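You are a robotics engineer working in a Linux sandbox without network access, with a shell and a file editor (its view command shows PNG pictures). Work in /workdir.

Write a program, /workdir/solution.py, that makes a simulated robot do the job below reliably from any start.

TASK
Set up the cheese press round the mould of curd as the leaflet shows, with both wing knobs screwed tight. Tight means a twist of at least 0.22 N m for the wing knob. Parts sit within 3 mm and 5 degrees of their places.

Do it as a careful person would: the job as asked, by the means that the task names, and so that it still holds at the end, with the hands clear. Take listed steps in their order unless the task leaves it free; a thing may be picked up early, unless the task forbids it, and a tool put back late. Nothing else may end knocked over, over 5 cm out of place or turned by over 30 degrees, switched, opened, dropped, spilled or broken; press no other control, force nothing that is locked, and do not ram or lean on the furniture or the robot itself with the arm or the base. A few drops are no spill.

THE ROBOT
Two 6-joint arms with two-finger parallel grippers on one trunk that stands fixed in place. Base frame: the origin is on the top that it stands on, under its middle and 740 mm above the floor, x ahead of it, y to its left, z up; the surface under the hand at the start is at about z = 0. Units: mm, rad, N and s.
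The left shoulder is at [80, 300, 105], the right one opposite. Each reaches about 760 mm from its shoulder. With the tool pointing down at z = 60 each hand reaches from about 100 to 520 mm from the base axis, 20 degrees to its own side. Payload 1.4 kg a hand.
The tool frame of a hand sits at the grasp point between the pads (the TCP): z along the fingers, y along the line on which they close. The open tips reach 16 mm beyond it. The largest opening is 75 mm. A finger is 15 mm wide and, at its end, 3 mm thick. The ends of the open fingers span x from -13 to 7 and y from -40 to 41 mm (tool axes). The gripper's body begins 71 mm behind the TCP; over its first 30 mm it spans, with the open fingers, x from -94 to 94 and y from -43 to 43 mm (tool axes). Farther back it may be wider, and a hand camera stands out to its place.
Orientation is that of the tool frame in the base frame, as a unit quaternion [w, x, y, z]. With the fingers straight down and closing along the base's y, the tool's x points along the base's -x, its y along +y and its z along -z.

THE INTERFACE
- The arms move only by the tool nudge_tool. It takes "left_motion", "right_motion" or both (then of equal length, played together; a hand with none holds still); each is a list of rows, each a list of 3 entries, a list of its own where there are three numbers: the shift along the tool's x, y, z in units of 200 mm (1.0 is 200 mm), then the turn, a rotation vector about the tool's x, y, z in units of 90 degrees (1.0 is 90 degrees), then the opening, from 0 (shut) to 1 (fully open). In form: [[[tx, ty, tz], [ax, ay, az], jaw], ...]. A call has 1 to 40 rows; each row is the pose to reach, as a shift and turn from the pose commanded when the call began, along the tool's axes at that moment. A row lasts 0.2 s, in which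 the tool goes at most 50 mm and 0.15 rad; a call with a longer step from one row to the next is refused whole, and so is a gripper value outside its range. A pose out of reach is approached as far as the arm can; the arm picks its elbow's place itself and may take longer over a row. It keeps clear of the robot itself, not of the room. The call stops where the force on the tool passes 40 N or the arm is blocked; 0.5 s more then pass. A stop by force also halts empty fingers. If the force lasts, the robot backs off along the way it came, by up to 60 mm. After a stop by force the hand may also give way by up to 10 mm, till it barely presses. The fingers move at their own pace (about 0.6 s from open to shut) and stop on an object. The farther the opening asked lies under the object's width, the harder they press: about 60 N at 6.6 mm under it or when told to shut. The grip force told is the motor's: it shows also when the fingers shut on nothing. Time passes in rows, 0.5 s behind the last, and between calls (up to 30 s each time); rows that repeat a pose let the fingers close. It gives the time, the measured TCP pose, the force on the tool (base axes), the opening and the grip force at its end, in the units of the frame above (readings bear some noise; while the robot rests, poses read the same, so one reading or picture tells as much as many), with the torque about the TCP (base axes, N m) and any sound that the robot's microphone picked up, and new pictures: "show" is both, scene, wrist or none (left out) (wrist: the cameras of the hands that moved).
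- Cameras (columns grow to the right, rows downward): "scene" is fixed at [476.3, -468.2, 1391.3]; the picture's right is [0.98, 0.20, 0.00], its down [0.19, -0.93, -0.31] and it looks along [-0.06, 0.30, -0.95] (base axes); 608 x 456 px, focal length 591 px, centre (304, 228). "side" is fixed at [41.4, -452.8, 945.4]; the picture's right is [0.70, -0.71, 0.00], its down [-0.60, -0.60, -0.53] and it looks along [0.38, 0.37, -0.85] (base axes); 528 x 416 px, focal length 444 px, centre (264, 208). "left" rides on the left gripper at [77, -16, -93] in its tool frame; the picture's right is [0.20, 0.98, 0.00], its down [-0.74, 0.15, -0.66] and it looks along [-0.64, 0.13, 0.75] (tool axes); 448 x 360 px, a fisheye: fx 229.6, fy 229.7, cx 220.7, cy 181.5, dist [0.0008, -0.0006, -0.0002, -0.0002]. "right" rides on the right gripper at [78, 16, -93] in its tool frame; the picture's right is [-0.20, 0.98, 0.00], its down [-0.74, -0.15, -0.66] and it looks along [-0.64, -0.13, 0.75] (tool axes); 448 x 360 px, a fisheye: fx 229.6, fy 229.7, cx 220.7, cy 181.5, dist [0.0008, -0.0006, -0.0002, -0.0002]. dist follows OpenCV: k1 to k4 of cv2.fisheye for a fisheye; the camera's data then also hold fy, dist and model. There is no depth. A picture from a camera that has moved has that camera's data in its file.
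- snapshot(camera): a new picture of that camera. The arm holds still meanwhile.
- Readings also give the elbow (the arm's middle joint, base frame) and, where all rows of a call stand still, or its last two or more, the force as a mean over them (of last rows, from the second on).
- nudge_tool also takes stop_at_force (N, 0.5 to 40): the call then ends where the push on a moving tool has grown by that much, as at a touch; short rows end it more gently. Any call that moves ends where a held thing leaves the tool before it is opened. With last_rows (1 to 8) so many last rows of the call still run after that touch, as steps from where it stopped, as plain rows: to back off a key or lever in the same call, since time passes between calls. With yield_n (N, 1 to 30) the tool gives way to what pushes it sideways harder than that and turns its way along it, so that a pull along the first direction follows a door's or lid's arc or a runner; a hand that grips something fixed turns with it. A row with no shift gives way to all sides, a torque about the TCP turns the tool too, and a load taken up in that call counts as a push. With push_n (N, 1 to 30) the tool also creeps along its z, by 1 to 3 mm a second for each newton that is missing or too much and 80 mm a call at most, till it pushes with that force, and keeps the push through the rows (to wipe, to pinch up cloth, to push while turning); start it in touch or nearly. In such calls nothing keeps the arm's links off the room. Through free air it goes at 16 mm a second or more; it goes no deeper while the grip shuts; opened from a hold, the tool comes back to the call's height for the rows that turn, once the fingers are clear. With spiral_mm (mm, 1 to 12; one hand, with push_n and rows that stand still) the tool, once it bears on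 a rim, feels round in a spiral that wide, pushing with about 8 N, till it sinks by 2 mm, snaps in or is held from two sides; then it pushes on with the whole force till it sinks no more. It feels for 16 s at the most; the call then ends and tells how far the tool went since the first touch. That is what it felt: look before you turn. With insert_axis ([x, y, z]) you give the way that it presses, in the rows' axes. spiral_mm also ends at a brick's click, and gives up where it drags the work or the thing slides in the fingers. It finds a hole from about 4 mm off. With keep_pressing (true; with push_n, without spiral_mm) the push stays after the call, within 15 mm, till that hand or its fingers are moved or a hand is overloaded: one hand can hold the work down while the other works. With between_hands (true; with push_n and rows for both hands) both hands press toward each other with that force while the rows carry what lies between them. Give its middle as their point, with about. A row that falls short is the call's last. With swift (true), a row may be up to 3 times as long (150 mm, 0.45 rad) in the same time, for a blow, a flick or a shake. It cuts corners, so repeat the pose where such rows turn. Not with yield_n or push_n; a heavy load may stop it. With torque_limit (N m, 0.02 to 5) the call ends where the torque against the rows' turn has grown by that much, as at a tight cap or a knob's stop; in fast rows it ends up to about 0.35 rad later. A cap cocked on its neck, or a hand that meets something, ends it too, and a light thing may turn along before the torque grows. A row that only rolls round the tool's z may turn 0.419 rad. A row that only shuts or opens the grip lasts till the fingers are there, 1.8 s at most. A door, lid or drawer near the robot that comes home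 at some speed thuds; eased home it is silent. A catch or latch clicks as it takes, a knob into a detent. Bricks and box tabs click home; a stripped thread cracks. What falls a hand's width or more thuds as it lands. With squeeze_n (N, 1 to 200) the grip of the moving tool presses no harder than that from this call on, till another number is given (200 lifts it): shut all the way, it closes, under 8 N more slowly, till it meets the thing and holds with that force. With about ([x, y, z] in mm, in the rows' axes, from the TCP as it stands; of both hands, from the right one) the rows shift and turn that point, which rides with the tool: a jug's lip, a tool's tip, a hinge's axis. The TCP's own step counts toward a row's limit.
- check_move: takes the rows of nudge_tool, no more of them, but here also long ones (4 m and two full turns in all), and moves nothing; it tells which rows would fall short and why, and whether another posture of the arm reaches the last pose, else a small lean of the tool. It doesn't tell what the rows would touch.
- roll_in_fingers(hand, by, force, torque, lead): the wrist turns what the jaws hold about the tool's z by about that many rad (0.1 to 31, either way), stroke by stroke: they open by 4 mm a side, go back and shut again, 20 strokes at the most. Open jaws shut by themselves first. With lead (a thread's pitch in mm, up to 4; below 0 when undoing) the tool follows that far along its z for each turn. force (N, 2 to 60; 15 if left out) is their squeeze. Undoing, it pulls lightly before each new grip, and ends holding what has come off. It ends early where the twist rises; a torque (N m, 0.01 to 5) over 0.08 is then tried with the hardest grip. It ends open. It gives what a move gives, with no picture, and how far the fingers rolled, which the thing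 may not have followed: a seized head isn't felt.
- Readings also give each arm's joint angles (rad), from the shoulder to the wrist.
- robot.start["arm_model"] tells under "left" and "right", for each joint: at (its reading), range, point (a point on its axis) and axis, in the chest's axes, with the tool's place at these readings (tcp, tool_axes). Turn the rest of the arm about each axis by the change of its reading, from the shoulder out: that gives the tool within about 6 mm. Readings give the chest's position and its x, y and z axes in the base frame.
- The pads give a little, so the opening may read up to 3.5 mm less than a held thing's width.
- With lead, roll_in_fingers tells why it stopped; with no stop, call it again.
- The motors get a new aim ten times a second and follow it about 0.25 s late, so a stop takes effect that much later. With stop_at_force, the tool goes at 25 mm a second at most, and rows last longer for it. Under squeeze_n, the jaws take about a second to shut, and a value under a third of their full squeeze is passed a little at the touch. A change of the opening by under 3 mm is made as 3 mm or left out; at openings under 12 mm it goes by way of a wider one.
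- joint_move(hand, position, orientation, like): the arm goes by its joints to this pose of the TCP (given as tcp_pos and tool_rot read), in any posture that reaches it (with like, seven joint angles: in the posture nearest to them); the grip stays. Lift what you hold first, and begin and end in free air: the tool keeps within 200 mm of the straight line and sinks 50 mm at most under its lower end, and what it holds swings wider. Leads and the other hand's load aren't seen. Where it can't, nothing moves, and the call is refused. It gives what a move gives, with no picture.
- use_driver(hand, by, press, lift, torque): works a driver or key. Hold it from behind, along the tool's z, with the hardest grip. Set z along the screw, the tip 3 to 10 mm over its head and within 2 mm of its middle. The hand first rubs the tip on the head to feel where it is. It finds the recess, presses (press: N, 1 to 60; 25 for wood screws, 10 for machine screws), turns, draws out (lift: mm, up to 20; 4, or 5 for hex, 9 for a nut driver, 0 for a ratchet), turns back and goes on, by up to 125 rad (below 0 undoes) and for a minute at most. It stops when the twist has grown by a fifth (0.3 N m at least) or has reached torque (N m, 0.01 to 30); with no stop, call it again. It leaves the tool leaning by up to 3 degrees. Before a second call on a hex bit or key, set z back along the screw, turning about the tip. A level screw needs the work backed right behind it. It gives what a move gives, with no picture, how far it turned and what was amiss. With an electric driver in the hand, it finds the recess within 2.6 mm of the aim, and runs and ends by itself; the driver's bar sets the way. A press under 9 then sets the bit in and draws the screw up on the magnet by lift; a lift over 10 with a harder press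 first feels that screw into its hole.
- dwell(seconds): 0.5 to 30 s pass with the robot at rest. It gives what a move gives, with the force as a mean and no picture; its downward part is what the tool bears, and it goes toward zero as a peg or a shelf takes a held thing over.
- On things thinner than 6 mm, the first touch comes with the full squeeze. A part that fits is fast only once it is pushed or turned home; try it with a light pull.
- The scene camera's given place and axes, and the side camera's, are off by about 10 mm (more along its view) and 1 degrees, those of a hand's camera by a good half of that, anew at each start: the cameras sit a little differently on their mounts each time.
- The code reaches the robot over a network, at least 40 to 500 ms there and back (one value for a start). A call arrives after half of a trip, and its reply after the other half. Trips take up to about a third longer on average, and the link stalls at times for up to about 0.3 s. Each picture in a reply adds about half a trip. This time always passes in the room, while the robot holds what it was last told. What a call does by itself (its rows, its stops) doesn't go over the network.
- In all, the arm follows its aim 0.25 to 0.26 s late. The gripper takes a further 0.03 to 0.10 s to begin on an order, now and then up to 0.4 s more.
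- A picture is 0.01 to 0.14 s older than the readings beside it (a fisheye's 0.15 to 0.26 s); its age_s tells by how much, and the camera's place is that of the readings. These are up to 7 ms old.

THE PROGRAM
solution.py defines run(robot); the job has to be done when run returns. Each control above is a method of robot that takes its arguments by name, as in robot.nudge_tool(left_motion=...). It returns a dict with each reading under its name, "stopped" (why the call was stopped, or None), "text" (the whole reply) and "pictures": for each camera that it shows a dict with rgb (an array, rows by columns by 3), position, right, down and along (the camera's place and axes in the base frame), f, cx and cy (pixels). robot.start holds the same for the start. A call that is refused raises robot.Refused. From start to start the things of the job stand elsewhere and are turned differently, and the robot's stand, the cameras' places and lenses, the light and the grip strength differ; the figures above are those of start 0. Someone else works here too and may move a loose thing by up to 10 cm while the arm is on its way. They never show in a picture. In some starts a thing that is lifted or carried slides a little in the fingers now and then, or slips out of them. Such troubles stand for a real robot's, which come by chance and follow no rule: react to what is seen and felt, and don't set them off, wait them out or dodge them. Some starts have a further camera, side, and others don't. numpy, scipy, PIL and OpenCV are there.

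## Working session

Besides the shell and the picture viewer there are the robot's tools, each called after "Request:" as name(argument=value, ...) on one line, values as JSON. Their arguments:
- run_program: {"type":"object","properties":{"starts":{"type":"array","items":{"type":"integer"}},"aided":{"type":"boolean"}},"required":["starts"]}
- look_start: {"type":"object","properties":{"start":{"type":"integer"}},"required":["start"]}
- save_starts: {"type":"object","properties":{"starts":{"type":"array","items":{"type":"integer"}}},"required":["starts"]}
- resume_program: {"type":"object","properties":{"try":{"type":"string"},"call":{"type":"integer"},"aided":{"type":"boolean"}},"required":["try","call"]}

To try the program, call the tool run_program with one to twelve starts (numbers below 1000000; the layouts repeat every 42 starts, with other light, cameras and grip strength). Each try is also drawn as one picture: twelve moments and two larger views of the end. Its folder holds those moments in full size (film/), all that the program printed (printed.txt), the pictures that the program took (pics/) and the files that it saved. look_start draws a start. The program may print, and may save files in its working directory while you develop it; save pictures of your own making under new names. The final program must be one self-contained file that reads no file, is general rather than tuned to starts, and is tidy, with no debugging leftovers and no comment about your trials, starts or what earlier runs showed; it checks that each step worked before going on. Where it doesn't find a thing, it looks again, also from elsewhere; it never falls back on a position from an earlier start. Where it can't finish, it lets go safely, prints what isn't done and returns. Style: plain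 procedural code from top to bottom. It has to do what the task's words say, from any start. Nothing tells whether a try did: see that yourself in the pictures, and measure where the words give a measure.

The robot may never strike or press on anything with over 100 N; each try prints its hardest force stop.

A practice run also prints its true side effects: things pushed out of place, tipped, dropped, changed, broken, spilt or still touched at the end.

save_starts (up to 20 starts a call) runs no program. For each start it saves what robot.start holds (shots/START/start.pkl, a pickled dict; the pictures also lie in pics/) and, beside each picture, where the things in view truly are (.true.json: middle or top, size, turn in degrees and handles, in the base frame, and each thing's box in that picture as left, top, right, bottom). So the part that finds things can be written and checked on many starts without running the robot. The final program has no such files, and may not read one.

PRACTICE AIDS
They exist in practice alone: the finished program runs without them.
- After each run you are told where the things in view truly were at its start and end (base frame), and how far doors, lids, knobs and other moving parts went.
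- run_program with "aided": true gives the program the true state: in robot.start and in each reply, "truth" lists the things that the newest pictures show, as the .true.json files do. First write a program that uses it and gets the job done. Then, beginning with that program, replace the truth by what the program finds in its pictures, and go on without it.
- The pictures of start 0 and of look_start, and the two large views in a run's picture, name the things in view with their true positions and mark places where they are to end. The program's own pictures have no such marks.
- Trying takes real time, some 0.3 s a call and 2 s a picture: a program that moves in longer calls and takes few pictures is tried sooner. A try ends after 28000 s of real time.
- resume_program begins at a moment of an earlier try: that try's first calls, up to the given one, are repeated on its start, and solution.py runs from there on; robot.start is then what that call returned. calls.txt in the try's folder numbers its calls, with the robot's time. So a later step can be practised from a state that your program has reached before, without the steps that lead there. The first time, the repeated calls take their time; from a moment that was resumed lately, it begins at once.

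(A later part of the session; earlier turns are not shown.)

```bash
cd /workdir && cat src/f_motion.py src/k_knobs.py
```

```text
# ---------------------------------------------------------------- moving the arms
# The joints are soft and have friction, so each command leads its aim by the friction in the way that the joint is to
# go, by the give under the load and the wanted push, and by a learnt remainder.

STIFFNESS = np.array([80.0, 80, 80, 10, 10, 10]) * 1000
FRICTION = np.array([0.41, 0.34, 0.41, 0.92, 0.67, 0.78]) * DEG
link = Record(robot=None, reply=None, view=None, cameras=[], base_goal=None, leaflet_fit=0.0)


class Setback(Exception):
    """A step did not work and may be tried again."""


def read_joints(reply, hand):
    w, x, y, z = reply[hand + "_tool_rot"]
    return ik(hand, pose(Rotation.from_quat([x, y, z, w]).as_matrix(), reply[hand + "_tcp_pos"]))


def take_readings(reply):
    link.reply = reply
    for hand in SIDE:
        hand_moved(hand, read_joints(reply, hand))
        set_gap(hand, reply[hand + "_finger_gap"])


def give(hand, q, force, point, torque=(0, 0, 0)):
    """How far the joints' commands must lead for this force and torque (room's axes, N and N mm) at a point of the tool."""
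    R = true_pose(hand, q)[:3, :3]
    force = R.T @ force
    return arm_jacobian(hand, q + arms[hand].errors[:6]).T @ np.r_[force, np.cross(point, force) + R.T @ torque] / STIFFNESS


def friction_lead(hand, q, lean):
    """The lead that overcomes the joints' friction, which grows with the arm's own weight on them, and their sag."""
    _, elbow, knuckle, _, T = arm_points(hand, q + 1e-4 * np.eye(7, 6))
    lift = 2.1 * elbow[:, 2] + 4.0 * knuckle[:, 2] + 93 * T[:, 2, 2]
    drag = (lift[:6] - lift[6]) / 1e-4 / STIFFNESS
    return lean * (FRICTION + np.abs(drag)) + 0.24 * drag


def load_give(hand, q):
    arm = arms[hand]
    if arm.held is None:
        return 0.0
    return give(hand, q, arm.weight * UP, apply(frames[arm.held].T, MODELS[frames[arm.held].kind].middle))


def send(hand, commands, jaws, **options):
    """Plays joint commands as rows; ends with a setback if the robot stops them."""
    arm, rows, last = arms[hand], [], arms[hand].command
    for command, jaw in zip(commands, np.broadcast_to(jaws, len(commands))):
        command = np.clip(command, JOINT_LOW + [0, 0, FOREARM_BEND + 0.1, 0, 0, 0] + 0.01, JOINT_HIGH - 0.01)
        step = inv(fk(hand, last)) @ fk(hand, command)
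        n = int(max(norm(step[:3, 3]) / 45, norm(rotvec(step[:3, :3])) / 0.135)) + 1
        rows += [(last + (command - last) * (k + 1) / n, float(jaw)) for k in range(n)]
        last = command
    for first in range(0, len(rows), 40):
        part, back = rows[first:first + 40], inv(fk(hand, arm.command))
        steps = [back @ fk(hand, command) for command, _ in part]
        motion = [[(step[:3, 3] / 200).tolist(), (rotvec(step[:3, :3]) / (np.pi / 2)).tolist(), jaw] for step, (_, jaw) in zip(steps, part)]
        was = arm.q, arm.command  #D
        try:
            take_readings(link.robot.nudge_tool(**{hand + "_motion": motion}, **options))
        except link.robot.Refused as why:
            raise Setback(f"the robot refuses a move: {why}") from why
        dev_move(hand, was, part)  #D
        arm.command, arm.jaw = part[-1]
        if link.reply["stopped"]:
            arm.command = arm.q
            raise Setback(link.reply["stopped"])
        if "short" in link.reply["text"]:
            note("SHORT", link.reply["text"][:600])  #D
            arm.command = arm.q
            raise Setback(f"the {hand} arm fell short")


def drive(hand, qs, leads=0.0, jaws=None, learn=True, **options):
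    """Takes the joints through these readings, one a row; `leads` are further leads of the commands, for a push."""
    arm, commands, lean = arms[hand], [], np.zeros(6)
    if np.isnan(qs).any():
        raise Setback(f"the {hand} arm can't reach that far")
    for before, q in zip([arm.q, *qs], qs):
        lean = np.clip(lean + (q - before) / (0.2 * DEG), -1, 1)
        commands.append(q + arm.bias + friction_lead(hand, q, lean) + load_give(hand, q))
    send(hand, np.array(commands) + leads, arm.jaw if jaws is None else jaws, **options)
    if learn and np.abs(qs[-1] - arm.q).max() < 3 * DEG:
        arm.bias = np.clip(arm.bias + 0.45 * (qs[-1] - arm.q) * (np.abs(lean) > 0.9), -1.5 * DEG, 1.5 * DEG)


def eased(length, step):
    """Fractions of a way, one a row, that start and end gently."""
    places, at = [], 0.0
    while at < length - 0.05 * step or not places:
        at += min(step, 0.45 * step + 0.8 * at, 0.2 * step + 0.45 * (length - at))
        places.append(min(at / max(length, 1e-6), 1))
    return np.array(places[:-1] + [1.0])


def way_length(A, B):
    return max(norm(A[:3, 3] - B[:3, 3]), 280 * norm(rotvec(A[:3, :3].T @ B[:3, :3])))


def straight(hand, A, B, step):
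    qs = joints_for(hand, np.array([blend(A, B, t) for t in eased(way_length(A, B), step)]))
    if joint_room(qs).min() < -0.02:
        raise Setback(f"the {hand} arm can't reach that far")
    return qs


def glide(hand, T, step=12.0, **options):
    """Moves the tool in a straight line, `step` mm a row."""
    drive(hand, straight(hand, world(hand), T, step), **options)


def settle(hand, T, within, points=np.zeros((1, 3)), tries=3):
    """Corrects the tool till these points of it are as near to their places as asked, and returns how near they are."""
    for attempt in range(tries + 1):
        off = norm((apply(world(hand), points) - apply(T, points)) * [1, 1, 0.4]).max()
        if off < within or attempt == tries:
            return off
        q = straight(hand, T, T, 1)[-1]
        drive(hand, [(arms[hand].q + q) / 2, q])


def stand_off(hand, T, ways):
    """The first pose that the arm can reach of those so far back from T and so far up."""
    poses = np.array([shift(0, 0, up) @ T @ shift(0, 0, -back) for back, up in ways])
    return poses[np.minimum(joint_room(joints_for(hand, poses)), 0.04).argmax()]


def set_jaws(hand, opening, **options):
    send(hand, [arms[hand].command] * 2, opening / 75, **options)


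# ---------------------------------------------------------------- paths through free air
# Paths run in stances: the tool's bearing, distance and height from the arm's foot, and how far it has turned, apart from
# the bearing, since the path began.

STANCE_SCALE = np.array([400, 1, 1, 200, 200, 170])
RANDOM = np.random.default_rng(1)


def bearing_of(hand, T):
    return heading(T[:3, 3] - arm_foot(hand))


def stance_of(hand, T):
    p, now = T[:3, 3] - arm_foot(hand), world(hand)
    turn = rz(-heading(p)) @ T[:3, :3] @ now[:3, :3].T @ rz(bearing_of(hand, now))
    return np.array([heading(p), np.hypot(p[0], p[1]), p[2], *rotvec(turn)])


def stance_poses(hand, stances):
    (bearing, distance, height), now = stances.T[:3], world(hand)
    turn = Rotation.from_rotvec(bearing[:, None] * UP) * Rotation.from_rotvec(stances[:, 3:])
    T = np.tile(np.eye(4), (len(bearing), 1, 1))
    T[:, :3, :3] = turn.as_matrix() @ rz(-bearing_of(hand, now)) @ now[:3, :3]
    T[:, :3, 3] = arm_foot(hand) + np.column_stack([distance * np.cos(bearing), distance * np.sin(bearing), height])
    return T


def plan_path(hand, goal, balls, margin):
    """Grows two trees of stances, from here and from the goal, till they meet. Returns a path that keeps a margin from
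    everything, as rows of stance and clearance, or None."""
    ends = np.array([stance_of(hand, world(hand)), stance_of(hand, goal)]) * STANCE_SCALE
    end_room = clearance(hand, joints_for(hand, stance_poses(hand, ends / STANCE_SCALE)), balls)
    floor = min(ends[:, 2].min() - 5, 130)
    sway = np.array([120, 110, 130, *((10, 25) if arms[hand].held in ("mould", "dish") else (40, 90)), 110])

    def free(points):
        qs = joints_for(hand, stance_poses(hand, points / STANCE_SCALE))
        away = norm(points[:, None] - ends)
        good = (joint_room(qs) > np.minimum(0.05, 0.001 * away.min(1) - 0.03)) & (points[:, 2] > floor)
        if good.any():
            good[good] = clearance(hand, qs[good], balls, limit=margin + 1) > np.minimum(margin, (end_room - 2 + 0.12 * away[good]).min(1))
        return good

    def between(a, b):
        return a + (b - a) * np.linspace(0, 1, int(norm(b - a) / 12) + 2)[:, None]

    def shortened(path):
        for _ in range(40):
            i, j = np.sort(RANDOM.choice(len(path), 2, replace=False))
            leg = between(path[i], path[j])
            if norm(path[j] - path[i]) < 0.97 * norm(np.diff(path[i:j + 1], axis=0)).sum() and free(leg).all():
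                path = np.vstack([path[:i], leg, path[j + 1:]])
        qs = joints_for(hand, stance_poses(hand, path / STANCE_SCALE))
        return np.column_stack([path / STANCE_SCALE, clearance(hand, qs, balls)])

    trees, tried = [[ends[:1]], [ends[1:]]], set()
    for _ in range(40):
        tips = [np.array([branch[-1] for branch in tree]) for tree in trees]
        gaps = norm(tips[0][:, None] - tips[1])
        pairs = [divmod(k, len(tips[1])) for k in np.argsort(gaps.ravel())[:len(tried) + 4].tolist()]
        for i, j in [pair for pair in pairs if pair not in tried][:4]:
            tried.add((i, j))
            bridge = between(tips[0][i], tips[1][j])
            if free(bridge).all():
                return shortened(np.vstack([trees[0][i][:-1], bridge, trees[1][j][-2::-1]]))
        for tree, nodes, others in zip(trees, tips, tips[::-1]):
            aims = np.vstack([nodes[RANDOM.integers(len(nodes), size=16)], others[RANDOM.integers(len(others), size=8)]])
            aims += RANDOM.normal(size=aims.shape) * sway + [0, 0, 40, 0, 0, 0]
            aims[:, 3:5] = np.clip(aims[:, 3:5], ends[:, 3:5].min(0) - 2 * sway[3:5], ends[:, 3:5].max(0) + 2 * sway[3:5])
            roots = norm(aims[:, None] - nodes).argmin(1)
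            shoots = nodes[roots, None] + unit(aims - nodes[roots])[:, None] * (12 * np.arange(1, 9)[:, None])
            lengths = free(shoots.reshape(-1, 6)).reshape(len(aims), -1).cumprod(1).sum(1)
            tree += [np.vstack([tree[root], shoot[:n]]) for root, shoot, n in zip(roots, shoots, lengths) if n]
    return None


def travel(hand, goal, opening=None):
    """Takes the tool to a pose round whatever is in the way, the slower the nearer it passes."""
    arm = arms[hand]
    balls = carried_balls(hand) if opening is None else np.vstack([carried_balls(hand), hand_balls(hand, opening)[:2 * len(FINGER_BALLS)]])
    for margin in (24, 14, 9, 5):
        path = plan_path(hand, goal, balls, margin)
        if path is not None:
            break
    else:
        raise Setback(f"the {hand} arm finds no free way")
    poses = stance_poses(hand, path[:, :6])
    qs = joints_for(hand, poses)
    steps = np.maximum([way_length(A, B) for A, B in zip(poses, poses[1:])], 260 * np.abs(np.diff(qs, axis=0)).max(1))
    speed = np.clip(1.1 * minimum_filter1d(path[1:, 6], 5), 12, 28 if arm.held else 38)
    rows = np.r_[0, np.cumsum(steps / speed + 1e-6)]
    at = eased(rows[-1], 1.0) * rows[-1]
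    qs = np.column_stack([np.interp(np.r_[at, at[-1]], rows, q) for q in qs.T])
    arm.bias = arm.bias * np.exp(-norm(qs[-1] - arm.q))
    drive(hand, qs, jaws=None if opening is None else opening / 75, learn=False)


# ---------------------------------------------------------------- turning a knob
# The hand can't point down a rod, so it grips the knob at a slant, by the wing tips and by the hub in turn, and swings round it.

PITCH = 1.25
KNOB_OPENING = 66
KNOB_SEAT = 213.0
TIGHT = 0.5


def see_wings(hand, name):
    """Looks which way a knob's wings stand."""
    loosen(name, 0, 0, 0, 6 * DEG)
    if look(hand, name, guesses=np.array([about(world(name)[:3, 3], a) for a in np.arange(18) * 10 * DEG]))[name] < SEEN:
        raise Setback(f"the {name} isn't seen on its rod")


def arc_pose(name, arc, yaw):
    return pose(rz(yaw), world(name)[:3, 3]) @ arc.grip


def knob_arcs(place, ignore, extra=(), coarse=1):
    """The ranges of heading through which a hand can swing round a knob at that place, for each slant of the hand."""
    arcs, step = [], 4 * DEG
    slants = list(itertools.product(range(45, 91, 5), (0, -10, 10)))[::coarse]
    grips = np.array([grasp((0, 0, 17), 9, tilt, 0, roll=roll).T for tilt, roll in slants])
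    for hand in SIDE:
        yaws = heading(place - arm_foot(hand)) + step * np.arange(-17, 18)
        qs = joints_for(hand, np.array([pose(rz(yaw), place) for yaw in yaws]) @ grips[:, None])
        good = (joint_room(qs) > 0.08) & (np.abs(qs[..., 4] - np.pi / 2) < 1.36)
        if good.any():
            good[good] = clearance(hand, qs[good], wary_balls(hand, KNOB_OPENING), ignore, extra, False, 5) > 2.5
        for grip, (tilt, roll), row in zip(grips, slants, good):
            ends = np.flatnonzero(np.diff(np.r_[0, row, 0])).reshape(-1, 2)
            arcs += [Record(hand=hand, grip=grip, low=yaws[i], high=yaws[j - 1], cost=(0.8 * abs(roll) + 0.1 * abs(tilt - 58)) * DEG)
                     for i, j in ends if j - i > 5]
    return arcs


def best_stroke(wings, arcs, last=None, careful=False):
    """The longest stroke for wings at this heading: its length, its arc and the heading at which it begins. The tips hold
    when they stand somewhat askew to the hand, and fingers that shut on the hub turn the wings in line. A careful stroke
    is shorter and begins in line with the wings."""
    best, stroke = -np.inf, (0.0, None, None)
    for arc, (offset, least, most, gain) in itertools.product(arcs, ((0, -8, 42, 0.5), (90, -22, 22, -0.8))):
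        middle = (arc.low + arc.high) / 2 + 15 * DEG
        ideal = middle + wrap(wings + offset * DEG - middle, np.pi)
        yaw = np.clip(ideal, arc.low + 12 * DEG, arc.high)
        change = 0 if last is None or last is arc else 22 * DEG if arc.hand == last.hand else 50 * DEG
        length = min(yaw - arc.low, (60 if careful else 100) * DEG)
        score = length - arc.cost - change + min(gain * (ideal - yaw), ideal - yaw) - careful * (3 if offset else 0.7) * abs(ideal - yaw)
        if least * DEG <= ideal - yaw <= most * DEG and score > best:
            best, stroke = score, (length, arc, yaw)
    return stroke


def swing(hand, place, start, angle, step, end=None, push=0.0, **options):
    """Swings the tool from the pose `start` round the upright through a place, and returns how far it has turned."""
    end = start if end is None else about(place, -angle) @ end
    qs = joints_for(hand, np.array([about(place, t * angle) @ blend(start, end, t) for t in eased(max(abs(angle), 2.5 * step), step)]))
    if joint_room(qs).min() < -0.02:
        raise Setback(f"the {hand} arm can't reach that far")
    drive(hand, qs, np.array([give(hand, q, -push * UP, apply(inv(start), place)) for q in qs]), learn=False, **options)
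    return turned_from(start, hand)


def turned_from(start, hand):
    return rotvec(world(hand)[:3, :3] @ start[:3, :3].T)[2]


def knob_turned(name, angle):
    """Notes that a knob has been turned by that angle, and has moved along its thread."""
    frames[name].T = frames[name].T @ pose(rz(angle), (0, 0, PITCH * angle / (2 * np.pi)))
    loosen(name, 0.05, 0.12, 0, 5 * DEG)
    shaken("base", 0.8)


def room_to_swing(hand, name, place, angle):
    """How much of this swing round a place the hand can make from where it is."""
    angles = np.linspace(0, angle, 11)[1:]
    qs = joints_for(hand, np.array([about(place, a) @ world(hand) for a in angles]))
    good = joint_room(qs) > 0.02
    good[good] = clearance(hand, qs[good], wary_balls(hand, arms[hand].gap + 10), [name]) > 2
    return angle * good.cumprod().mean()


def withstands_pull(hand, point):
    arm, start = arms[hand], world(hand)
    qs = straight(hand, start, shift(0, 0, 6) @ start, 2)
    drive(hand, [arm.q], learn=False)
    drive(hand, qs, np.linspace(0, 1, len(qs))[:, None] * give(hand, arm.q, 2.5 * UP, point), learn=False)
    note("rose", round((world(hand) - start)[2, 3], 1), link.reply[hand + "_contact_force"])  #D
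    return (world(hand) - start)[2, 3] < 10


def catch_thread(hand, name, tool, holes, seat):
    """Sets the held knob on its rod, wobbles it, as the thread takes only when it stands true, and turns it with a light
    push. Tells whether it then withstands a light pull."""
    for radii, wobble in (((1.8,), 2.2 * DEG), ((2.5, 4.5), 4 * DEG)):
        feel_in(hand, name, tool, holes, seat, radii)
        place = apply(world(hand), holes[0])
        upright = shift(*-apply(tool(0), holes[0])) @ tool(0)
        path = np.array([pose(rot([lean.real, lean.imag, 0]), place - UP) @ upright for lean in circling(wobble)])
        drive(hand, joints_for(hand, path), give(hand, arms[hand].q, -2 * UP, holes[0]), learn=False)
        swing(hand, place, world(hand), min(room_to_swing(hand, name, place, -40 * DEG), -8 * DEG), 4 * DEG, push=2.0)
        if withstands_pull(hand, holes[0]):
            return True
    return False


def start_thread(hand, name, seat):
    lower_into(hand, name, seat, catch_thread)
    yaw = heading((world(name) @ inv(seat_pose(seat, np.eye(4))))[:3, 0])
    let_go(hand, 62, "base")
    rest_at(name, seat_pose(seat, pose(rz(yaw))), 0.5, "base", 1.5, 1 * DEG)
    shaken("base", 1.5)
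    see_wings(hand, name)
    note("placed", name, (inv(world("base")) @ world(name))[:3, 3])  #D


def swing_to(name, arc, yaw):
    """Swings the open fingers round the knob to a heading on an arc."""
    now, end = world(arc.hand), arc_pose(name, arc, yaw)
    swing(arc.hand, world(name)[:3, 3], now, rotvec(end[:3, :3] @ now[:3, :3].T)[2], 8 * DEG, end)


def beside_knob(name, arc):
    return stand_off(arc.hand, arc_pose(name, arc, (arc.low + arc.high) / 2), [(28, 14), (22, 8), (10, 22), (28, 0), (0, 24), (12, 4)])


def leave_knob(name, arc):
    swing_to(name, arc, (arc.low + arc.high) / 2)
    glide(arc.hand, beside_knob(name, arc), 14)


def reach_knob(name, arc, yaw, last):
    """Brings the open fingers round the knob, at this heading."""
    if last is not arc:
        if last:
            leave_knob(name, last)
        park(OTHER[arc.hand])
        travel(arc.hand, beside_knob(name, arc), KNOB_OPENING)
        see_wings(arc.hand, name)
        glide(arc.hand, arc_pose(name, arc, (arc.low + arc.high) / 2), 8)
    swing_to(name, arc, yaw)


def grip_knob(name, arc, yaw):
    """Shuts the fingers on the knob, and tells whether they have it by its tips or by its hub."""
    hand, arm = arc.hand, arms[arc.hand]
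    settle(hand, arc_pose(name, arc, yaw), 1.2, tries=2)
    set_jaws(hand, 0)
    note("grip", hand, round(arm.gap, 1), "len", round((yaw - arc.low) / DEG), "tilt", round(np.degrees(np.arccos(-arc.grip[2, 2]))), "roll", round(arc.grip[2, 1] / DEG), "askew", round(wrap(heading(world(name)[:3, 0]) - yaw, np.pi / 2) / DEG), "gap", round(world(name)[2, 3] - world(name.replace("knob", "washer"))[2, 3] - HEIGHT["washer"], 1), knob_truth())  #D
    if arm.gap < 24:
        knob_turned(name, wrap(yaw - heading(world(name)[:3, 0]), np.pi))
    return 42 < arm.gap < 52 or 3 < arm.gap < 24


def twist_on(hand, place):
    """The torque with which what the hand grips withstands a clockwise turn round the upright through a place."""
    lever = (world(hand)[:3, 3] - place) / 1000
    return link.reply[hand + "_torque"][2] + np.cross(lever, link.reply[hand + "_contact_force"])[2]


def stroke(name, arc, angle, careful):
    """Swings the gripped knob clockwise: a small step first, or small steps all the way, feeling the twist after each.
    Returns the angle turned and the twist, which counts as half of tight where the twist has stopped a long swing."""
    hand, start, place, twist = arc.hand, world(arc.hand), world(name)[:3, 3], 0.0
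    try:
        for turn in np.arange(3 * DEG, angle if careful else 4 * DEG, 3 * DEG):
            drive(hand, [joints_for(hand, about(place, -turn) @ start)] * 2, learn=False)
            twist = twist_on(hand, place)
            if twist > 0.25: note("   step", round(turn / DEG), round(-turned_from(start, hand) / DEG, 1), round(twist, 2))  #D
            if twist > TIGHT:
                break
        if not careful and twist < TIGHT:
            now = turned_from(start, hand)
            swing(hand, place, about(place, now) @ start, -angle - now, 6 * DEG, torque_limit=0.3)
            twist = twist_on(hand, place)
    except Setback as why:
        note("stop", why)  #D
        twist = 0.6 * TIGHT * ("torque" in str(why))
        arc.cost += 3 * DEG
    turned = -turned_from(start, hand)
    note("turned", round(turned / DEG), round(twist, 2), link.reply[hand + "_torque"], link.reply[hand + "_contact_force"])  #D
    knob_turned(name, -turned)
    return turned, twist


def ease_off(hand):
    """Takes the strain off the arm and opens its fingers."""
    try:
        drive(hand, [arms[hand].q] * 3, jaws=[0] + [KNOB_OPENING / 75] * 2, learn=False)
    except Setback:
        set_jaws(hand, KNOB_OPENING)


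def washer_gap(name):
    return world(name)[2, 3] - world(name.replace("knob", "washer"))[2, 3] - HEIGHT["washer"]


def screw_down(name, till_tight):
    """Turns a knob down its rod till it touches its washer, or on till it is tight."""
    arcs, last, total, twist = knob_arcs(world(name)[:3, 3], [name]), None, 0.0, 0.0
    for _ in range(160):
        if twist > TIGHT or (not till_tight and (washer_gap(name) < 0.6 or total > 6.2 * 2 * np.pi)):
            break
        wings, careful = heading(world(name)[:3, 0]), washer_gap(name) < 0.6 or twist > 0.55 * TIGHT
        length, arc, yaw = best_stroke(wings, arcs, last, careful)
        if arc is None:
            raise Setback(f"no hand gets at the wings of the {name}")
        reach_knob(name, arc, yaw, last)
        last = arc
        see_wings(arc.hand, name)
        if abs(wrap(heading(world(name)[:3, 0]) - wings, np.pi)) > 14 * DEG:
            continue
        if grip_knob(name, arc, yaw):
            turned, twist = stroke(name, arc, length, careful)
            total += turned
        ease_off(arc.hand)
    note("total", round(total / DEG))  #D
    if last:
        leave_knob(name, last)
    if twist < TIGHT if till_tight else washer_gap(name) > 2:
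        raise Setback(f"the {name} doesn't come tight")


# ---------------------------------------------------------------- drawing the base within reach
# Where a knob would stand too far off to be turned, the base is drawn nearer and turned a little, by its rods.

ROD_GRASPS = np.array([grasp((0, 0, z), 9, tilt, 8).T for z in (75, 95, 115) for tilt in (68, 74, 82, 90)])


def rod_feet(base):
    return apply(base, np.array([[-ROD_X, 0, 0], [ROD_X, 0, 0]]))


def shortest_stroke(base):
    """The shortest stroke that a knob would get, whichever way its wings stood, with the base at that pose."""
    lengths = []
    for x in (-ROD_X, ROD_X):
        press = [("base", base), ("metal_bar", base @ shift(0, 0, 198)), ("wooden_bar", base @ shift(0, 0, 141))]
        press += [("knob", base @ shift(-x, 0, KNOB_SEAT + 3) @ turn) for turn in turns(4)[:2]]
        arcs = knob_arcs(apply(base, np.array([x, 0, KNOB_SEAT + 3])), set(things()) - {"leaflet"}, press, 2)
        lengths += [best_stroke(wings, arcs)[0] for wings in np.arange(0, 90, 5) * DEG]
    return min(lengths)


def dragged(base, rod, place):
    """The pose of the base after one rod has been dragged to a place and the other has trailed after it."""
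    along = unit(place - rod_feet(base)[1 - rod]) * (2 * rod - 1)
    return pose(rz(heading(along)), place - along * ROD_X * (2 * rod - 1))


def room_round(bases):
    """The least distance of the base's plate, at these poses, from the things on the top."""
    rim = MODELS["base"].edges[::4, :3]
    rim = np.vstack([apply(base, rim[rim[:, 2] < 32]) for base in bases])
    return min(solid_distance(solid, apply(inv(world(name)), rim)).min() for name in set(things()) - {"base"} for solid in MODELS[frames[name].kind].solids)


def handier_base():
    """A pose near to the base's own from which both knobs can be turned, or None if it stands well as it is."""
    base = world("base")
    best, goal, near = shortest_stroke(base) / DEG + 6, None, norm(rod_feet(base)).argmin()
    if best > 28:
        return None
    for way, bearing, turn in [(0, 0, -18), (0, 0, 22), *itertools.product((24, 37), range(110, 251, 28), (-18, -9, 0, 11, 22))]:
        T = shift(*rz(bearing * DEG)[:, 0] * way) @ base @ pose(rz(turn * DEG))
        between = dragged(base, near, rod_feet(T)[near])
        room = room_round([blend(base, between, 0.5), between, T]) - min(0, room_round([base]) - 12)
        bonus = 0.4 * min(room - 25, 0) + 0.1 * (way - 37) * (bearing > 0) - 0.05 * abs(turn)
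        if room > 6 and 40 + bonus > best:
            best, goal = max((best, goal), (min(shortest_stroke(T) / DEG, 40) + bonus, T), key=lambda item: item[0])
    return goal


def drag_rod(rod, place):
    """Grips a rod low down and drags it to a place."""
    foot, end = rod_feet(world("base"))[rod], dragged(world("base"), rod, place)
    tools = (shift(*foot) @ turns(36)[:, None] @ ROD_GRASPS).reshape(-1, 1, 4, 4) @ [shift(0, 0, -back) for back in (0, 25, 55)]
    widths = np.full(len(tools), 14.0)
    costs = np.array([strain(hand, tools, widths, 0) + strain(hand, shift(*place - foot) @ tools, widths, 0, ["base"], [("base", end)])
                      + tools[:, 0, 2, 3] / 40 for hand in SIDE])
    if not np.isfinite(costs.min()):
        raise Setback("no hand gets at the rod")
    side, choice = divmod(costs.argmin(), len(tools))
    hand, grip = list(SIDE)[side], inv(world("base")) @ tools[choice, 0]
    note("drag", hand, round(costs.min(), 1), place - foot, "z", round(grip[2, 3]), "tilt", round(np.degrees(np.arccos(-grip[2, 2]))))  #D
    park(OTHER[hand])
    travel(hand, world("base") @ grip @ shift(0, 0, -55), 45)
    for back in (22, 0):
        sight(hand, "base")
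        glide(hand, world("base") @ grip @ shift(0, 0, -back), 10, jaws=32 / 75)
    settle(hand, world("base") @ grip, 1.5, tries=2)
    set_jaws(hand, 0)
    start, foot = world(hand), rod_feet(world("base"))[rod]
    goal, way = shift(*place - foot) @ start, unit(place - foot)
    note("  gap", arms[hand].gap)  #D
    for pull in (3.0, 4.5, 6.0, 7.5, 9.0) if 3 < arms[hand].gap < 10 else ():
        qs = straight(hand, world(hand), goal, 5)
        drive(hand, qs, np.array([give(hand, q, min(pull, 1.5 * k + pull - 1.5) * way, np.zeros(3)) for k, q in enumerate(qs)]), learn=False)
        note("  pull", pull, (world(hand) - goal)[:3, 3], link.reply[hand + "_contact_force"])  #D
        if (goal - world(hand))[:3, 3] @ way < 3:
            break
    foot = (apply(world(hand) @ inv(start), foot + UP * grip[2, 3])) * [1, 1, 0]
    rest_at("base", dragged(world("base"), rod, foot), 4)
    let_go(hand, 45)
    look(hand, "base", guesses=np.array([about(foot, a) for a in np.array([0, -4, 4, -8, 8, -12, 12, -17, 17]) * DEG]))
    sight(hand, "base")
    dev_truth("base")  #D


def draw_base_near(goal):
    note("goal", goal[:3, 3], round(heading(goal[:3, 0]) / DEG)); dev_truth("base")  #D
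    near = norm(rod_feet(goal)).argmin()
    for rod in (near, 1 - near, near):
        if norm(rod_feet(goal) - rod_feet(world("base")))[rod] > 7:
            drag_rod(rod, rod_feet(goal)[rod])
```

```bash
cd /workdir && cat src/g_rest.py src/x_dev.py src/z_dev.py; cat lg; cat show.py | head -40
```

```text
# ---------------------------------------------------------------- how the things may lie

ROUND = ("mould", "follower", "block", "spring", "washer", "pin")
TWO_ENDED = ("base", "wooden_bar", "metal_bar")
LEVELS = dict(wooden_bar=(0, 14), metal_bar=(14, 0), spring=(0, 9.7, 30), washer=(20, 9.7, 0, 30), pin=(9.7, 0, 30), knob=(0, 9.7, 30))


def kind_of(name):
    return name.split()[0]


def resting(kind, R):
    """The pose of a part that lies on the top turned so, with its middle over the origin."""
    shape = MODELS[kind]
    return pose(R, (*-(R @ shape.middle)[:2] * (abs(R[2, 2]) < 0.9), -(shape.corners @ R[2]).min()))


RESTING = {kind: [resting(kind, np.eye(3))] for kind in MODELS}
for lying in ("spring", "pin", "knob"):
    RESTING[lying].append(resting(lying, rx(np.pi / 2)))


def middle_of(name):
    return apply(world(name), MODELS[kind_of(name)].middle)


def spins(name):
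    """Whether a thing looks the same however it is turned round the upright."""
    return kind_of(name) in ROUND and abs(world(name)[2, 2]) > 0.9


# ---------------------------------------------------------------- finding things anywhere in a picture
# Each way that a thing may lie gives a stencil of level edges and coloured spots, which is slid and turned over a plan of the top.

WOOD, WHITE = (0.28, -0.12, -0.06, 0.2, 0.14, 0.07), (0.63, -0.68, -0.27, 0.27, 0.13, 0.06)
COLOURS = dict(  # brightness, red over blue and red over green, in logarithms and against the top's; then their spreads
    top=(0, 0, 0, 0.25, 0.11, 0.055), base=WOOD, board=WOOD, block=WOOD, follower=WHITE, metal_bar=WHITE, washer=WHITE,
    dish=(0.3, -0.72, -0.28, 0.4, 0.2, 0.08), mould=(0.3, -0.53, -0.22, 0.4, 0.15, 0.06), leaflet=(0.47, -0.52, -0.21, 0.25, 0.1, 0.05),
    pin=(-0.36, 0.42, 0.76, 0.35, 0.4, 0.3), spring=(-0.2, -1.5, -0.6, 0.35, 0.4, 0.25), knob=(-1.05, -0.6, -0.2, 0.35, 0.3, 0.13))
LIKELY = dict(base=0.4, board=0.33, pin=0.35, block=0.52, washer=0.55, metal_bar=0.55)


def plan_of(view):
    """A grid over the part of the top that a view shows well, and the picture's colours against the top's."""
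    if view.plan is None:
        camera, low, high, cell = world(view.camera), np.array([-30.0, -760]), np.array([760.0, 760]), 3.0
        if view.fisheye:
            middle = (camera[:3, 3] + 0.55 * camera[2, 3] * camera[:3, 2])[:2]
            low, high, cell = np.maximum(low, middle - 380), np.minimum(high, middle + 380), 2.2
        grid = np.stack(np.meshgrid(*(np.arange(a, max(b, a + 9), cell) for a, b in zip(low, high)), [0.0], indexing="ij"), -1)[:, :, 0]
        logs = np.log(np.maximum(view.rgb, 0) + 8)
        colours = np.dstack([logs.mean(2), logs[..., 0] - logs[..., 2], logs[..., 0] - logs[..., 1]])
        pixels = project(view, apply(inv(camera), grid[::6, ::6]))
        top = colours[tuple(pixels[in_picture(view, pixels)].astype(int).T[::-1])]
        top = top[(np.abs(top[:, 1:] - (0.72, 0.3)) < (0.3, 0.13)).all(1)]
        view.plan = Record(grid=grid.astype(np.float32), cell=cell, back=inv(camera).astype(np.float32), layers={},
                           colours=colours - (np.median(top, 0) if len(top) > 50 else (4.68, 0.72, 0.3)))
    return view.plan


def colour_map(view, kind):
    """For each pixel the chance that it has the colour of a kind of thing. The wooden bar is told by its redder hue."""
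    plan = plan_of(view)
    if kind not in plan.layers:
        if kind == "wooden_bar":
            chance = expit((plan.colours @ (0.029, -0.374, 1) - 0.035) / 0.008) * expit((plan.colours[..., 1] + 0.65) / 0.05)
        else:
            mine, top = (np.exp(-0.5 * norm((plan.colours - COLOURS[k][:3]) / COLOURS[k][3:]) ** 2) for k in (kind, "top"))
            chance = mine / (mine + top + 0.03)
        plan.layers[kind] = chance.astype(np.float32)
    return plan.layers[kind]


def plan_layer(view, level, feature):
    """How much the plan, raised to a height, shows of a kind's colour or of edges in one of twelve headings."""
    plan = plan_of(view)
    if level not in plan.layers:
        local = apply(plan.back, plan.grid + np.float32([0, 0, level]))
        pixels = project(view, local).astype(np.float32)
        slopes = [np.gradient(pixels, axis=axis) for axis in (0, 1)]
        plan.layers[level] = np.where(in_picture(view, pixels)[..., None] & (local[..., 2:] > 0), pixels, -9), slopes
    if (level, feature) not in plan.layers:
        pixels, (along_x, along_y) = plan.layers[level]
        if feature in MODELS:
            layer = cv2.remap(colour_map(view, feature), pixels, None, cv2.INTER_LINEAR)
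        else:
            tangent = along_x * np.float32(np.cos(feature * np.pi / 12)) + along_y * np.float32(np.sin(feature * np.pi / 12))
            layer = cv2.dilate(map_values(view, pixels, tangent[..., ::-1] * np.float32([1, -1])), np.ones((2, 2)))
        plan.layers[level, feature] = np.pad(np.clip(60 * layer, -100, 100).astype(np.int8), 120)
    return plan.layers[level, feature]


def coloured_solids(kind):
    return MODELS[kind].solids[dict(base=slice(0, 1), dish=slice(0, 2), pin=slice(1, 2)).get(kind, slice(None))]


def upper_spots(kind, T):
    """Points spread over the coloured upper side of a thing that lies at the pose T."""
    solids = coloured_solids(kind)
    corners = apply(T, np.vstack([solid.corners for solid in solids]))
    low, high = corners.min(0), corners.max(0)
    axes = [np.linspace(a, b, 12)[1:-1] for a, b in zip(low[:2], high[:2])] + [np.arange(high[2], low[2], -1.5)]
    columns = np.stack(np.meshgrid(*axes, indexing="ij"), -1).reshape(100, -1, 3)
    inside = np.min([solid_distance(solid, apply(inv(T), columns)) for solid in solids], 0) < -1
    return columns[np.arange(100), inside.argmax(1)][inside.any(1)]


def stencil(kind, T):
    """The level edges, as points and headings, and the coloured spots that a thing at the pose T shows from above."""
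    eye = apply(inv(T), 3000 * UP)
    points, directions, weights = model_edges(kind, eye, 1.0, 0)
    keep = (np.abs(directions @ T[2, :3]) < 0.3) & (weights > 0.4)
    for solid in MODELS[kind].solids:
        keep &= length_inside(solid, eye, points) < 1.5
    keep = np.flatnonzero(keep)[np.linspace(0, keep.sum() - 1, 70).astype(int)]
    spots = upper_spots(kind, T)
    return apply(T, points[keep]), heading((directions[keep] @ T[:3, :3].T).T), spots[np.linspace(0, len(spots) - 1, 25).astype(int)]


def ways_to_lie(kind):
    """The poses in which a kind of thing is sought, the usual one first."""
    ways = [shift(0, 0, level) @ T for T in RESTING[kind] for level in LEVELS.get(kind, (0,))[:3 if kind == "washer" else 1 + kind.endswith("bar")]]
    others = dict(knob=[rx(np.pi)], wooden_bar=[rx(-30 * DEG), rx(30 * DEG)]).get(kind, [])
    return (ways[::-1] if kind == "knob" else ways) + [resting(kind, R) for R in others]


def sightings(view, kind):
    """Where a kind of thing may be in a view, the likeliest first, as score, how usual it is to lie so, and pose."""
    plan, found = plan_of(view), []
    rows, columns = plan.grid.shape[:2]
    for way, T in enumerate(ways_to_lie(kind)):
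        points, headings, spots = stencil(kind, T)
        period = 0 if kind in (*ROUND, "dish") and abs(T[2, 2]) > 0.9 else np.pi if kind in TWO_ENDED or kind == "spring" else 2 * np.pi
        reach = min(norm(points[:, :2]).max(), 120)
        yaws = np.linspace(0, period, int(period * reach / (2.5 * plan.cell)) + 1, endpoint=False)
        if kind == "leaflet":
            yaws = yaws[np.abs(wrap(yaws + np.pi / 2)) < 35 * DEG]
        best, best_yaw = np.full((rows, columns), -999, np.int16), np.zeros((rows, columns))
        for yaw in yaws:
            features = [*np.round((headings + yaw) * 12 / np.pi).astype(int) % 12] + [kind] * len(spots)
            score = np.zeros((rows, columns), np.int16)
            for (x, y, z), feature in zip(np.vstack([points, spots]) @ rz(yaw).T, features):
                step = 4 if z < 90 and kind != "leaflet" else 24
                i, j = round(x / plan.cell) + 120, round(y / plan.cell) + 120
                score += plan_layer(view, step * round(z / step), feature)[i:i + rows, j:j + columns]
            best_yaw[score > best] = yaw
            best = np.maximum(best, score)
        for _ in range(12):
            at = np.unravel_index(best.argmax(), best.shape)
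            found.append((best[at] / 60 / len(features), 1 if way == 0 else 0.7 if kind == "pin" else 0.88, shift(*plan.grid[at]) @ pose(rz(best_yaw[at])) @ T))
            best[norm(plan.grid - plan.grid[at]) < min(MODELS[kind].radius, 30)] = -999
    return sorted(found, key=lambda item: -item[0] * item[1] ** 0.5)


def colour_fit(view, name):
    """How well a thing's colour fills its outline and ends there, with wood round it; and how much of it is in sight."""
    kind, T, camera = kind_of(name), world(name), world(view.camera)
    eye, solids, height = camera[:3, 3], coloured_solids(kind), np.median(upper_spots(kind, T)[:, 2])
    rays = apply(T, np.vstack([solid.corners for solid in solids])) - eye
    if rays[:, 2].max() > -20:
        return 0.0, 0.0
    shadow = eye + rays * (height - eye[2]) / rays[:, 2:]
    pixel = norm(shadow.mean(0) - eye) / view.f
    steps = np.linspace(-1, 1, 48) * (0.6 * np.ptp(shadow, axis=0).max() + 5 * pixel)
    points = np.stack(np.meshgrid(steps, steps, [0.0]), -1).reshape(-1, 3) + (shadow.min(0) + shadow.max(0)) / 2
    floor = apply(inv(T), eye + (points - eye) * eye[2] / (eye[2] - height))
    inside = np.any([length_inside(solid, apply(inv(T), eye), floor) > 0 for solid in solids], 0)
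    away = cv2.distanceTransform(np.uint8(~inside).reshape(48, 48), cv2.DIST_L2, 3).ravel() - 2 * pixel / (steps[1] - steps[0])
    pixels = project(view, apply(inv(camera), points))
    clear = in_picture(view, pixels) & ~hidden(eye, points, [name])
    within, around = (tuple(pixels[clear & part].round().astype(int).T[::-1]) for part in (inside, (away > 0.5) & (away < 5)))
    if min(len(within[0]), len(around[0])) < 10:
        return 0.0, 0.0
    own, wood = colour_map(view, kind), np.abs(plan_of(view).colours[around][:, 1:] - (-0.08, -0.03)) < (0.35, 0.16)
    contrast = (own[within].mean() - 0.8 * own[around].mean()) / dict(base=0.4, board=0.4, block=0.4, leaflet=0.4, wooden_bar=0.85).get(kind, 0.7)
    view.last = (own[within].mean(), own[around].mean(), wood.all(1).mean(), clear[inside].mean())  #D
    return min(contrast, 1.1) * min(wood.all(1).mean() / (0.3 if kind == "leaflet" else 0.55), 1), clear[inside].mean()


def is_free(view, name):
    """Whether a thing stands clear of the robot's feet and of the other things, and isn't its twin seen once more."""
    eye, points = world(view.camera)[:3, 3], upper_spots(kind_of(name), world(name)) - UP
    taken = np.any([solid_distance(solid, points) < 0 for solid in FIXTURES], 0)
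    for other in set(things()) - {name}:
        back, twin = inv(world(other)), kind_of(other) == kind_of(name)
        for solid in MODELS[kind_of(other)].solids:
            taken |= length_inside(solid, apply(back, eye), apply(back, 2 * points - eye)) > 0 if twin else solid_distance(solid, apply(back, points)) < 0
    return taken.mean() < 0.25


def may_lean(name):
    """Allows for a bar lying aslant, and for a knob on its side having rolled on to a wing tip."""
    turns_of, on_edge = frames[name].block[3:], abs(world(name)[2, 1]) > 0.2
    if name.endswith("bar"):
        belief.cov[turns_of, turns_of] += np.radians([2.0 * on_edge, 1.5, 0]) ** 2
    elif kind_of(name) == "knob":
        belief.cov[turns_of, turns_of] += np.radians([0, 0, 7.0 * on_edge]) ** 2


def suppose(name, T):
    """Takes a thing to lie somewhere near the pose T."""
    put(name, T, (40, 5 if kind_of(name) in LEVELS else 0.3, 0, 0), None, kind_of(name))
    loosen(name, 0, 0, 0, 0 if spins(name) else 0.2)
    if name.endswith("bar"):
        may_lean(name)


def forget(name):
    put(name, np.eye(4), (0, 0, 0, 0))
    frames[name].witnesses.clear()


def try_pose(view, name, T):
    """Pulls a thing from the pose T on to the view's edges, with all else held still, and rates the fit."""
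    cov, belief.cov = belief.cov, np.zeros_like(belief.cov)
    suppose(name, T)
    rating = 0.0
    if is_free(view, name) and min(colour_fit(view, name)) > 0.25:
        refine([outline(view, name)])
        colour, in_sight = colour_fit(view, name)
        rating = agreement(outline(view, name)) * colour * min(1, 0.5 + 0.7 * in_sight)
    belief.cov = cov
    return rating


def discover(view, names):
    """Seeks these missing things all over a view, and takes those that fit well."""
    offers = []
    for kind, name in {kind_of(name): name for name in names}.items():
        tried = 0
        for score, usual, T in sightings(view, kind):
            if score > 0.2 and tried < 14:
                rating = try_pose(view, name, T)
                tried += rating > 0
                offers.append((rating * usual * MODELS[kind].radius ** 0.1, rating, kind, world(name)))
        forget(name)
    view.offers = offers  #D
    for _, rating, kind, T in sorted(offers, key=lambda offer: -offer[0]):
        name = next((name for name in names if kind_of(name) == kind and name not in things()), None)
        if name and rating > 0.8 * LIKELY.get(kind, 0.45):
            if try_pose(view, name, T) > LIKELY.get(kind, 0.45):
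                suppose(name, world(name))
                frames[name].witnesses.add(view.witness)
            else:
                forget(name)
    refine([outline(view, name) for name in names if name in things()], reaches=(1.0, 0.8, 0.8))


def knob_truth():
    return " ".join(f"{KIND[t['name']][0]}{t['centre'][0]:.0f},{t['centre'][1]:.0f},{t['foot_top_z'][0]:.0f}/{t['yaw']:.0f}" for t in DEV.truth if KIND[t["name"]] in ("base",) or (KIND[t["name"]] == "knob" and t["centre"][2] > 100))


# ---------------------------------------------------------------- development only
import glob, os, pickle, sys, time
sys.path.insert(0, "/workdir")
np.set_printoptions(precision=2, suppress=True, linewidth=170, floatmode="maxprec")
KIND = {'cheese press base': 'base', 'whey dish': 'dish', 'curd mould': 'mould', 'follower disc': 'follower', 'pusher block': 'block', 'wooden pressing bar': 'wooden_bar', 'metal cross bar': 'metal_bar', 'press spring': 'spring', 'nylon washer': 'washer', 'wing knob': 'knob', 'gauge pin': 'pin', 'peg board': 'board', 'bar rest': 'rest', 'leaflet': 'leaflet'}
DEV = Record(older=[], calls=0, views=0, truth=[], start=None, offline=False, cap=3600, wall=5700, t0=time.time())


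class Counting:
    def __init__(self, robot): self.robot = robot
    def __getattr__(self, key):
        f = getattr(self.robot, key)
        if not callable(f) or key == "Refused": return f
        def call(**kw):
            r = f(**kw); DEV.calls += 1
            if r.get("clock", 0) > DEV.cap or time.time() - DEV.t0 > DEV.wall: note("OUT OF TIME"); raise SystemExit
            if key == "snapshot" and r.get("truth"): DEV.older = (DEV.truth + DEV.older)[:60]; DEV.truth = r["truth"]
            return r
        return call


def note(*a):
    if DEV.offline: return
    with open("log.txt", "a") as f: print(f"[{DEV.calls} {link.reply.get('clock', 0):.0f}s]", *a, file=f)


def dev_setback(why):
    import traceback
    note("SETBACK", why, "" if isinstance(why, Setback) else "EXCEPTION " + traceback.format_exc())


def truth_pose(t):
    k = KIND[t['name']]; c = np.array(t['centre']); yaw = t['yaw'] * DEG
    if t['tilt'] > 60:
        return shift(c[0], c[1], 0) @ pose(rz(yaw)) @ RESTING[k][-1]
    T = pose(rz(yaw), [c[0], c[1], t['foot_top_z'][0]])
    if k == 'wooden_bar' and t['tilt'] > 2:
        to = rz(-yaw) @ (np.array([260, 130 if c[1] > -50 else -130, 0]) - c)
        if t['tilt'] > 15: return pose(rz(yaw) @ rx(np.sign((rz(-yaw) @ [1, 0, 0])[1]) * t['tilt'] * DEG), c) @ shift(0, 0, -9.1)
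        return pose(rz(yaw) @ ry(-np.sign(to[0]) * t['tilt'] * DEG), c) @ shift(0, 0, -9.1)
    return T @ shift(0, 8, 0) if k == 'dish' else T


def draw(view, names, s=2, rgb=None, crop=None, gamma=0.8, colours={}):
    im = (np.clip((view.rgb if rgb is None else rgb) / 255., 0, 1) ** gamma * 255).astype(np.uint8)[..., ::-1]
    im = cv2.resize(im, None, fx=s, fy=s, interpolation=cv2.INTER_CUBIC)
    for n in names:
        e = outline(view, n, 3.5)
        if len(e.points) < 1: continue
        for p in linearise(e)[0]: cv2.circle(im, tuple(((p + 0.5) * s * 16 - 8).astype(int)), 10 if s < 3 else 16, colours.get(n, (0, 255, 0)), -1, cv2.LINE_AA, 4)
    if crop is not None:
        c, r = crop; x0, y0 = int((c[0] - r) * s), int((c[1] - r) * s); w = int(2 * r * s)
        im = cv2.copyMakeBorder(im, w, w, w, w, 0)[y0 + w:y0 + 2 * w, x0 + w:x0 + 2 * w]
    return im[::-1, ::-1].copy() if view.fisheye else im


def dev_state():
    return dict(frames=frames, arms=arms, cov=belief.cov, calls=DEV.calls, views=DEV.views, extra={k: v for k, v in vars(link).items() if k not in ("robot", "reply", "view")})


def load_state(s):
    frames.clear(); frames.update(s["frames"]); arms.clear(); arms.update(s["arms"]); belief.cov = s["cov"]
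    for a in arms.values(): a.mishaps = getattr(a, "mishaps", [])
    DEV.calls, DEV.views = s["calls"], s["views"]; vars(link).update(s.get("extra", {}))


def trace_view(view, found, wanted):
    if DEV.offline: return
    DEV.views += 1; os.makedirs("dbg", exist_ok=True); tag = f"dbg/{DEV.views:03d}_{view.camera.split()[0]}"
    s = dev_state(); s["cov"] = s["cov"].astype(np.float32)
    pickle.dump(dict(state=s, picture={**view.picture, "rgb": cv2.imencode(".png", view.picture["rgb"])[1]}, camera=view.camera, found=found, truth=DEV.truth), open(tag + ".pkl", "wb"))
    low = {n: round(a, 2) for n, a in found.items() if a < 0.3 or n in wanted[:2]}
    if found and "knob" not in str(wanted) or min(low.values(), default=1) < 0.4: note("look", DEV.views, view.camera.split()[0], len(found), low)


def dev_truth(name):
    if name not in things(): return
    for t in DEV.truth:
        if KIND[t["name"]] in (frames[name].kind, "base") and (t["centre"][2] > 35 or name == "base"):
            note("  truth", KIND[t["name"]], t["centre"], t["foot_top_z"], t["yaw"], t["tilt"])
    note("  mine", world(name)[:3, 3], round(heading(world(name)[:3, 0]) / DEG, 1), "base", world("base")[:3, 3], round(heading(world("base")[:3, 0]) / DEG, 1))


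def dev_step(name, todo=None):
    os.makedirs("ck", exist_ok=True)
    if todo is not None: DEV.left = len(todo)
    pickle.dump(dict(state=dev_state(), left=DEV.left, q={h: arms[h].q for h in arms}, clock=link.reply["clock"]), open(f"ck/{DEV.calls}.pkl", "wb"))
    note("=====", name, "checkpoint", DEV.calls, "cpu", round(time.process_time()), "wall", round(time.time() - DEV.t0), "MB", __import__("resource").getrusage(0).ru_maxrss // 1024)


def dev_start(robot, todo):
    link.robot = Counting(robot)
    if robot.start["clock"] > 0.5:
        best = None
        for f in glob.glob(open("/workdir/resume.txt").read().strip() + "/ck/*.pkl"):
            c = pickle.load(open(f, "rb")); d = sum(np.abs(c["q"][h] - read_joints(robot.start, h)).sum() for h in SIDE) + 1e-4 * abs(c["clock"] - robot.start["clock"])
            if best is None or d < best[0]: best = d, c, f
        load_state(best[1]["state"]); print("resumed", best[2], best[0]); take_readings(robot.start)
        del todo[:len(todo) - best[1]["left"]]
    DEV.left = len(todo); DEV.first = robot.start.get("truth") or []


def dev_survey():
    out = {}
    for n in things():
        ts = [norm(np.array(t["centre"]) - middle_of(n)) for t in DEV.first + DEV.truth + DEV.older if KIND[t["name"]] == kind_of(n)]
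        if ts: out[n] = round(min(ts))
    note("survey", out)


def dev_move(hand, was, part):
    arm = arms[hand]
    if np.abs(part[-1][0] - arm.q).max() > 7 * DEG: note("LAG", (part[-1][0] - arm.q) / DEG, link.reply["text"][:300].replace("\n", " "))
    with open("moves.pkl", "ab") as f:
        pickle.dump(dict(hand=hand, call=DEV.calls, q0=was[0], c0=was[1], rows=np.array([c for c, _ in part]), q=arm.q, held=arm.held, load=load_give(hand, arm.q), stopped=link.reply["stopped"], force=link.reply[hand + "_contact_force"], torque=link.reply[hand + "_torque"]), f)


def dev_rel(name):
    ts = {KIND[t["name"]]: t for t in sorted(DEV.truth, key=lambda t: -norm(np.array(t["centre"]) - world(name)[:3, 3]))}
    k = frames[name].kind
    if k in ts and "base" in ts:
        mine = apply(world(name), MODELS[k].middle) - world("base")[:3, 3]; true = np.array(ts[k]["centre"]) - [*ts["base"]["centre"][:2], 0]
        note("   belief - truth", (mine - true).round(0))
#!/bin/bash
# lg RUN [from-pattern] : compact log
sed -n "/${2:-.}/,\$p" runs/$1/log.txt | cut -d' ' -f1,3- | tr -s ' ' | sed 's/\.0\b//g' | cut -c1-${W:-170}
from dev import *
# show.py run ids [scale] [cols] [raw]
run=glob.glob(f'runs/{sys.argv[1]}*')[0]; ids=[]
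for a in sys.argv[2].split(','): ids+=list(range(int(a.split('-')[0]),int(a.split('-')[-1])+1))
sc=float(sys.argv[3]) if len(sys.argv)>3 else 1.3; cols=int(sys.argv[4]) if len(sys.argv)>4 else 3; ims=[]
for i in ids:
    f=glob.glob(f'{run}/dbg/{i:03d}_*.pkl')
    if not f: continue
    v,d=load_look(f[0]); names=[n for n,fr in frames.items() if fr.kind and fr.kind!='palm'] if len(sys.argv)<6 else []
    im=draw(v,names,sc,v.picture['rgb'],colours={n:(0,0,255) for n,a in d['found'].items() if a<SEEN}); cv2.putText(im,os.path.basename(f[0])[:-4],(3,14),0,.5,(0,255,255)); ims.append(im)
mont(ims,cols,'v/a.png')
```

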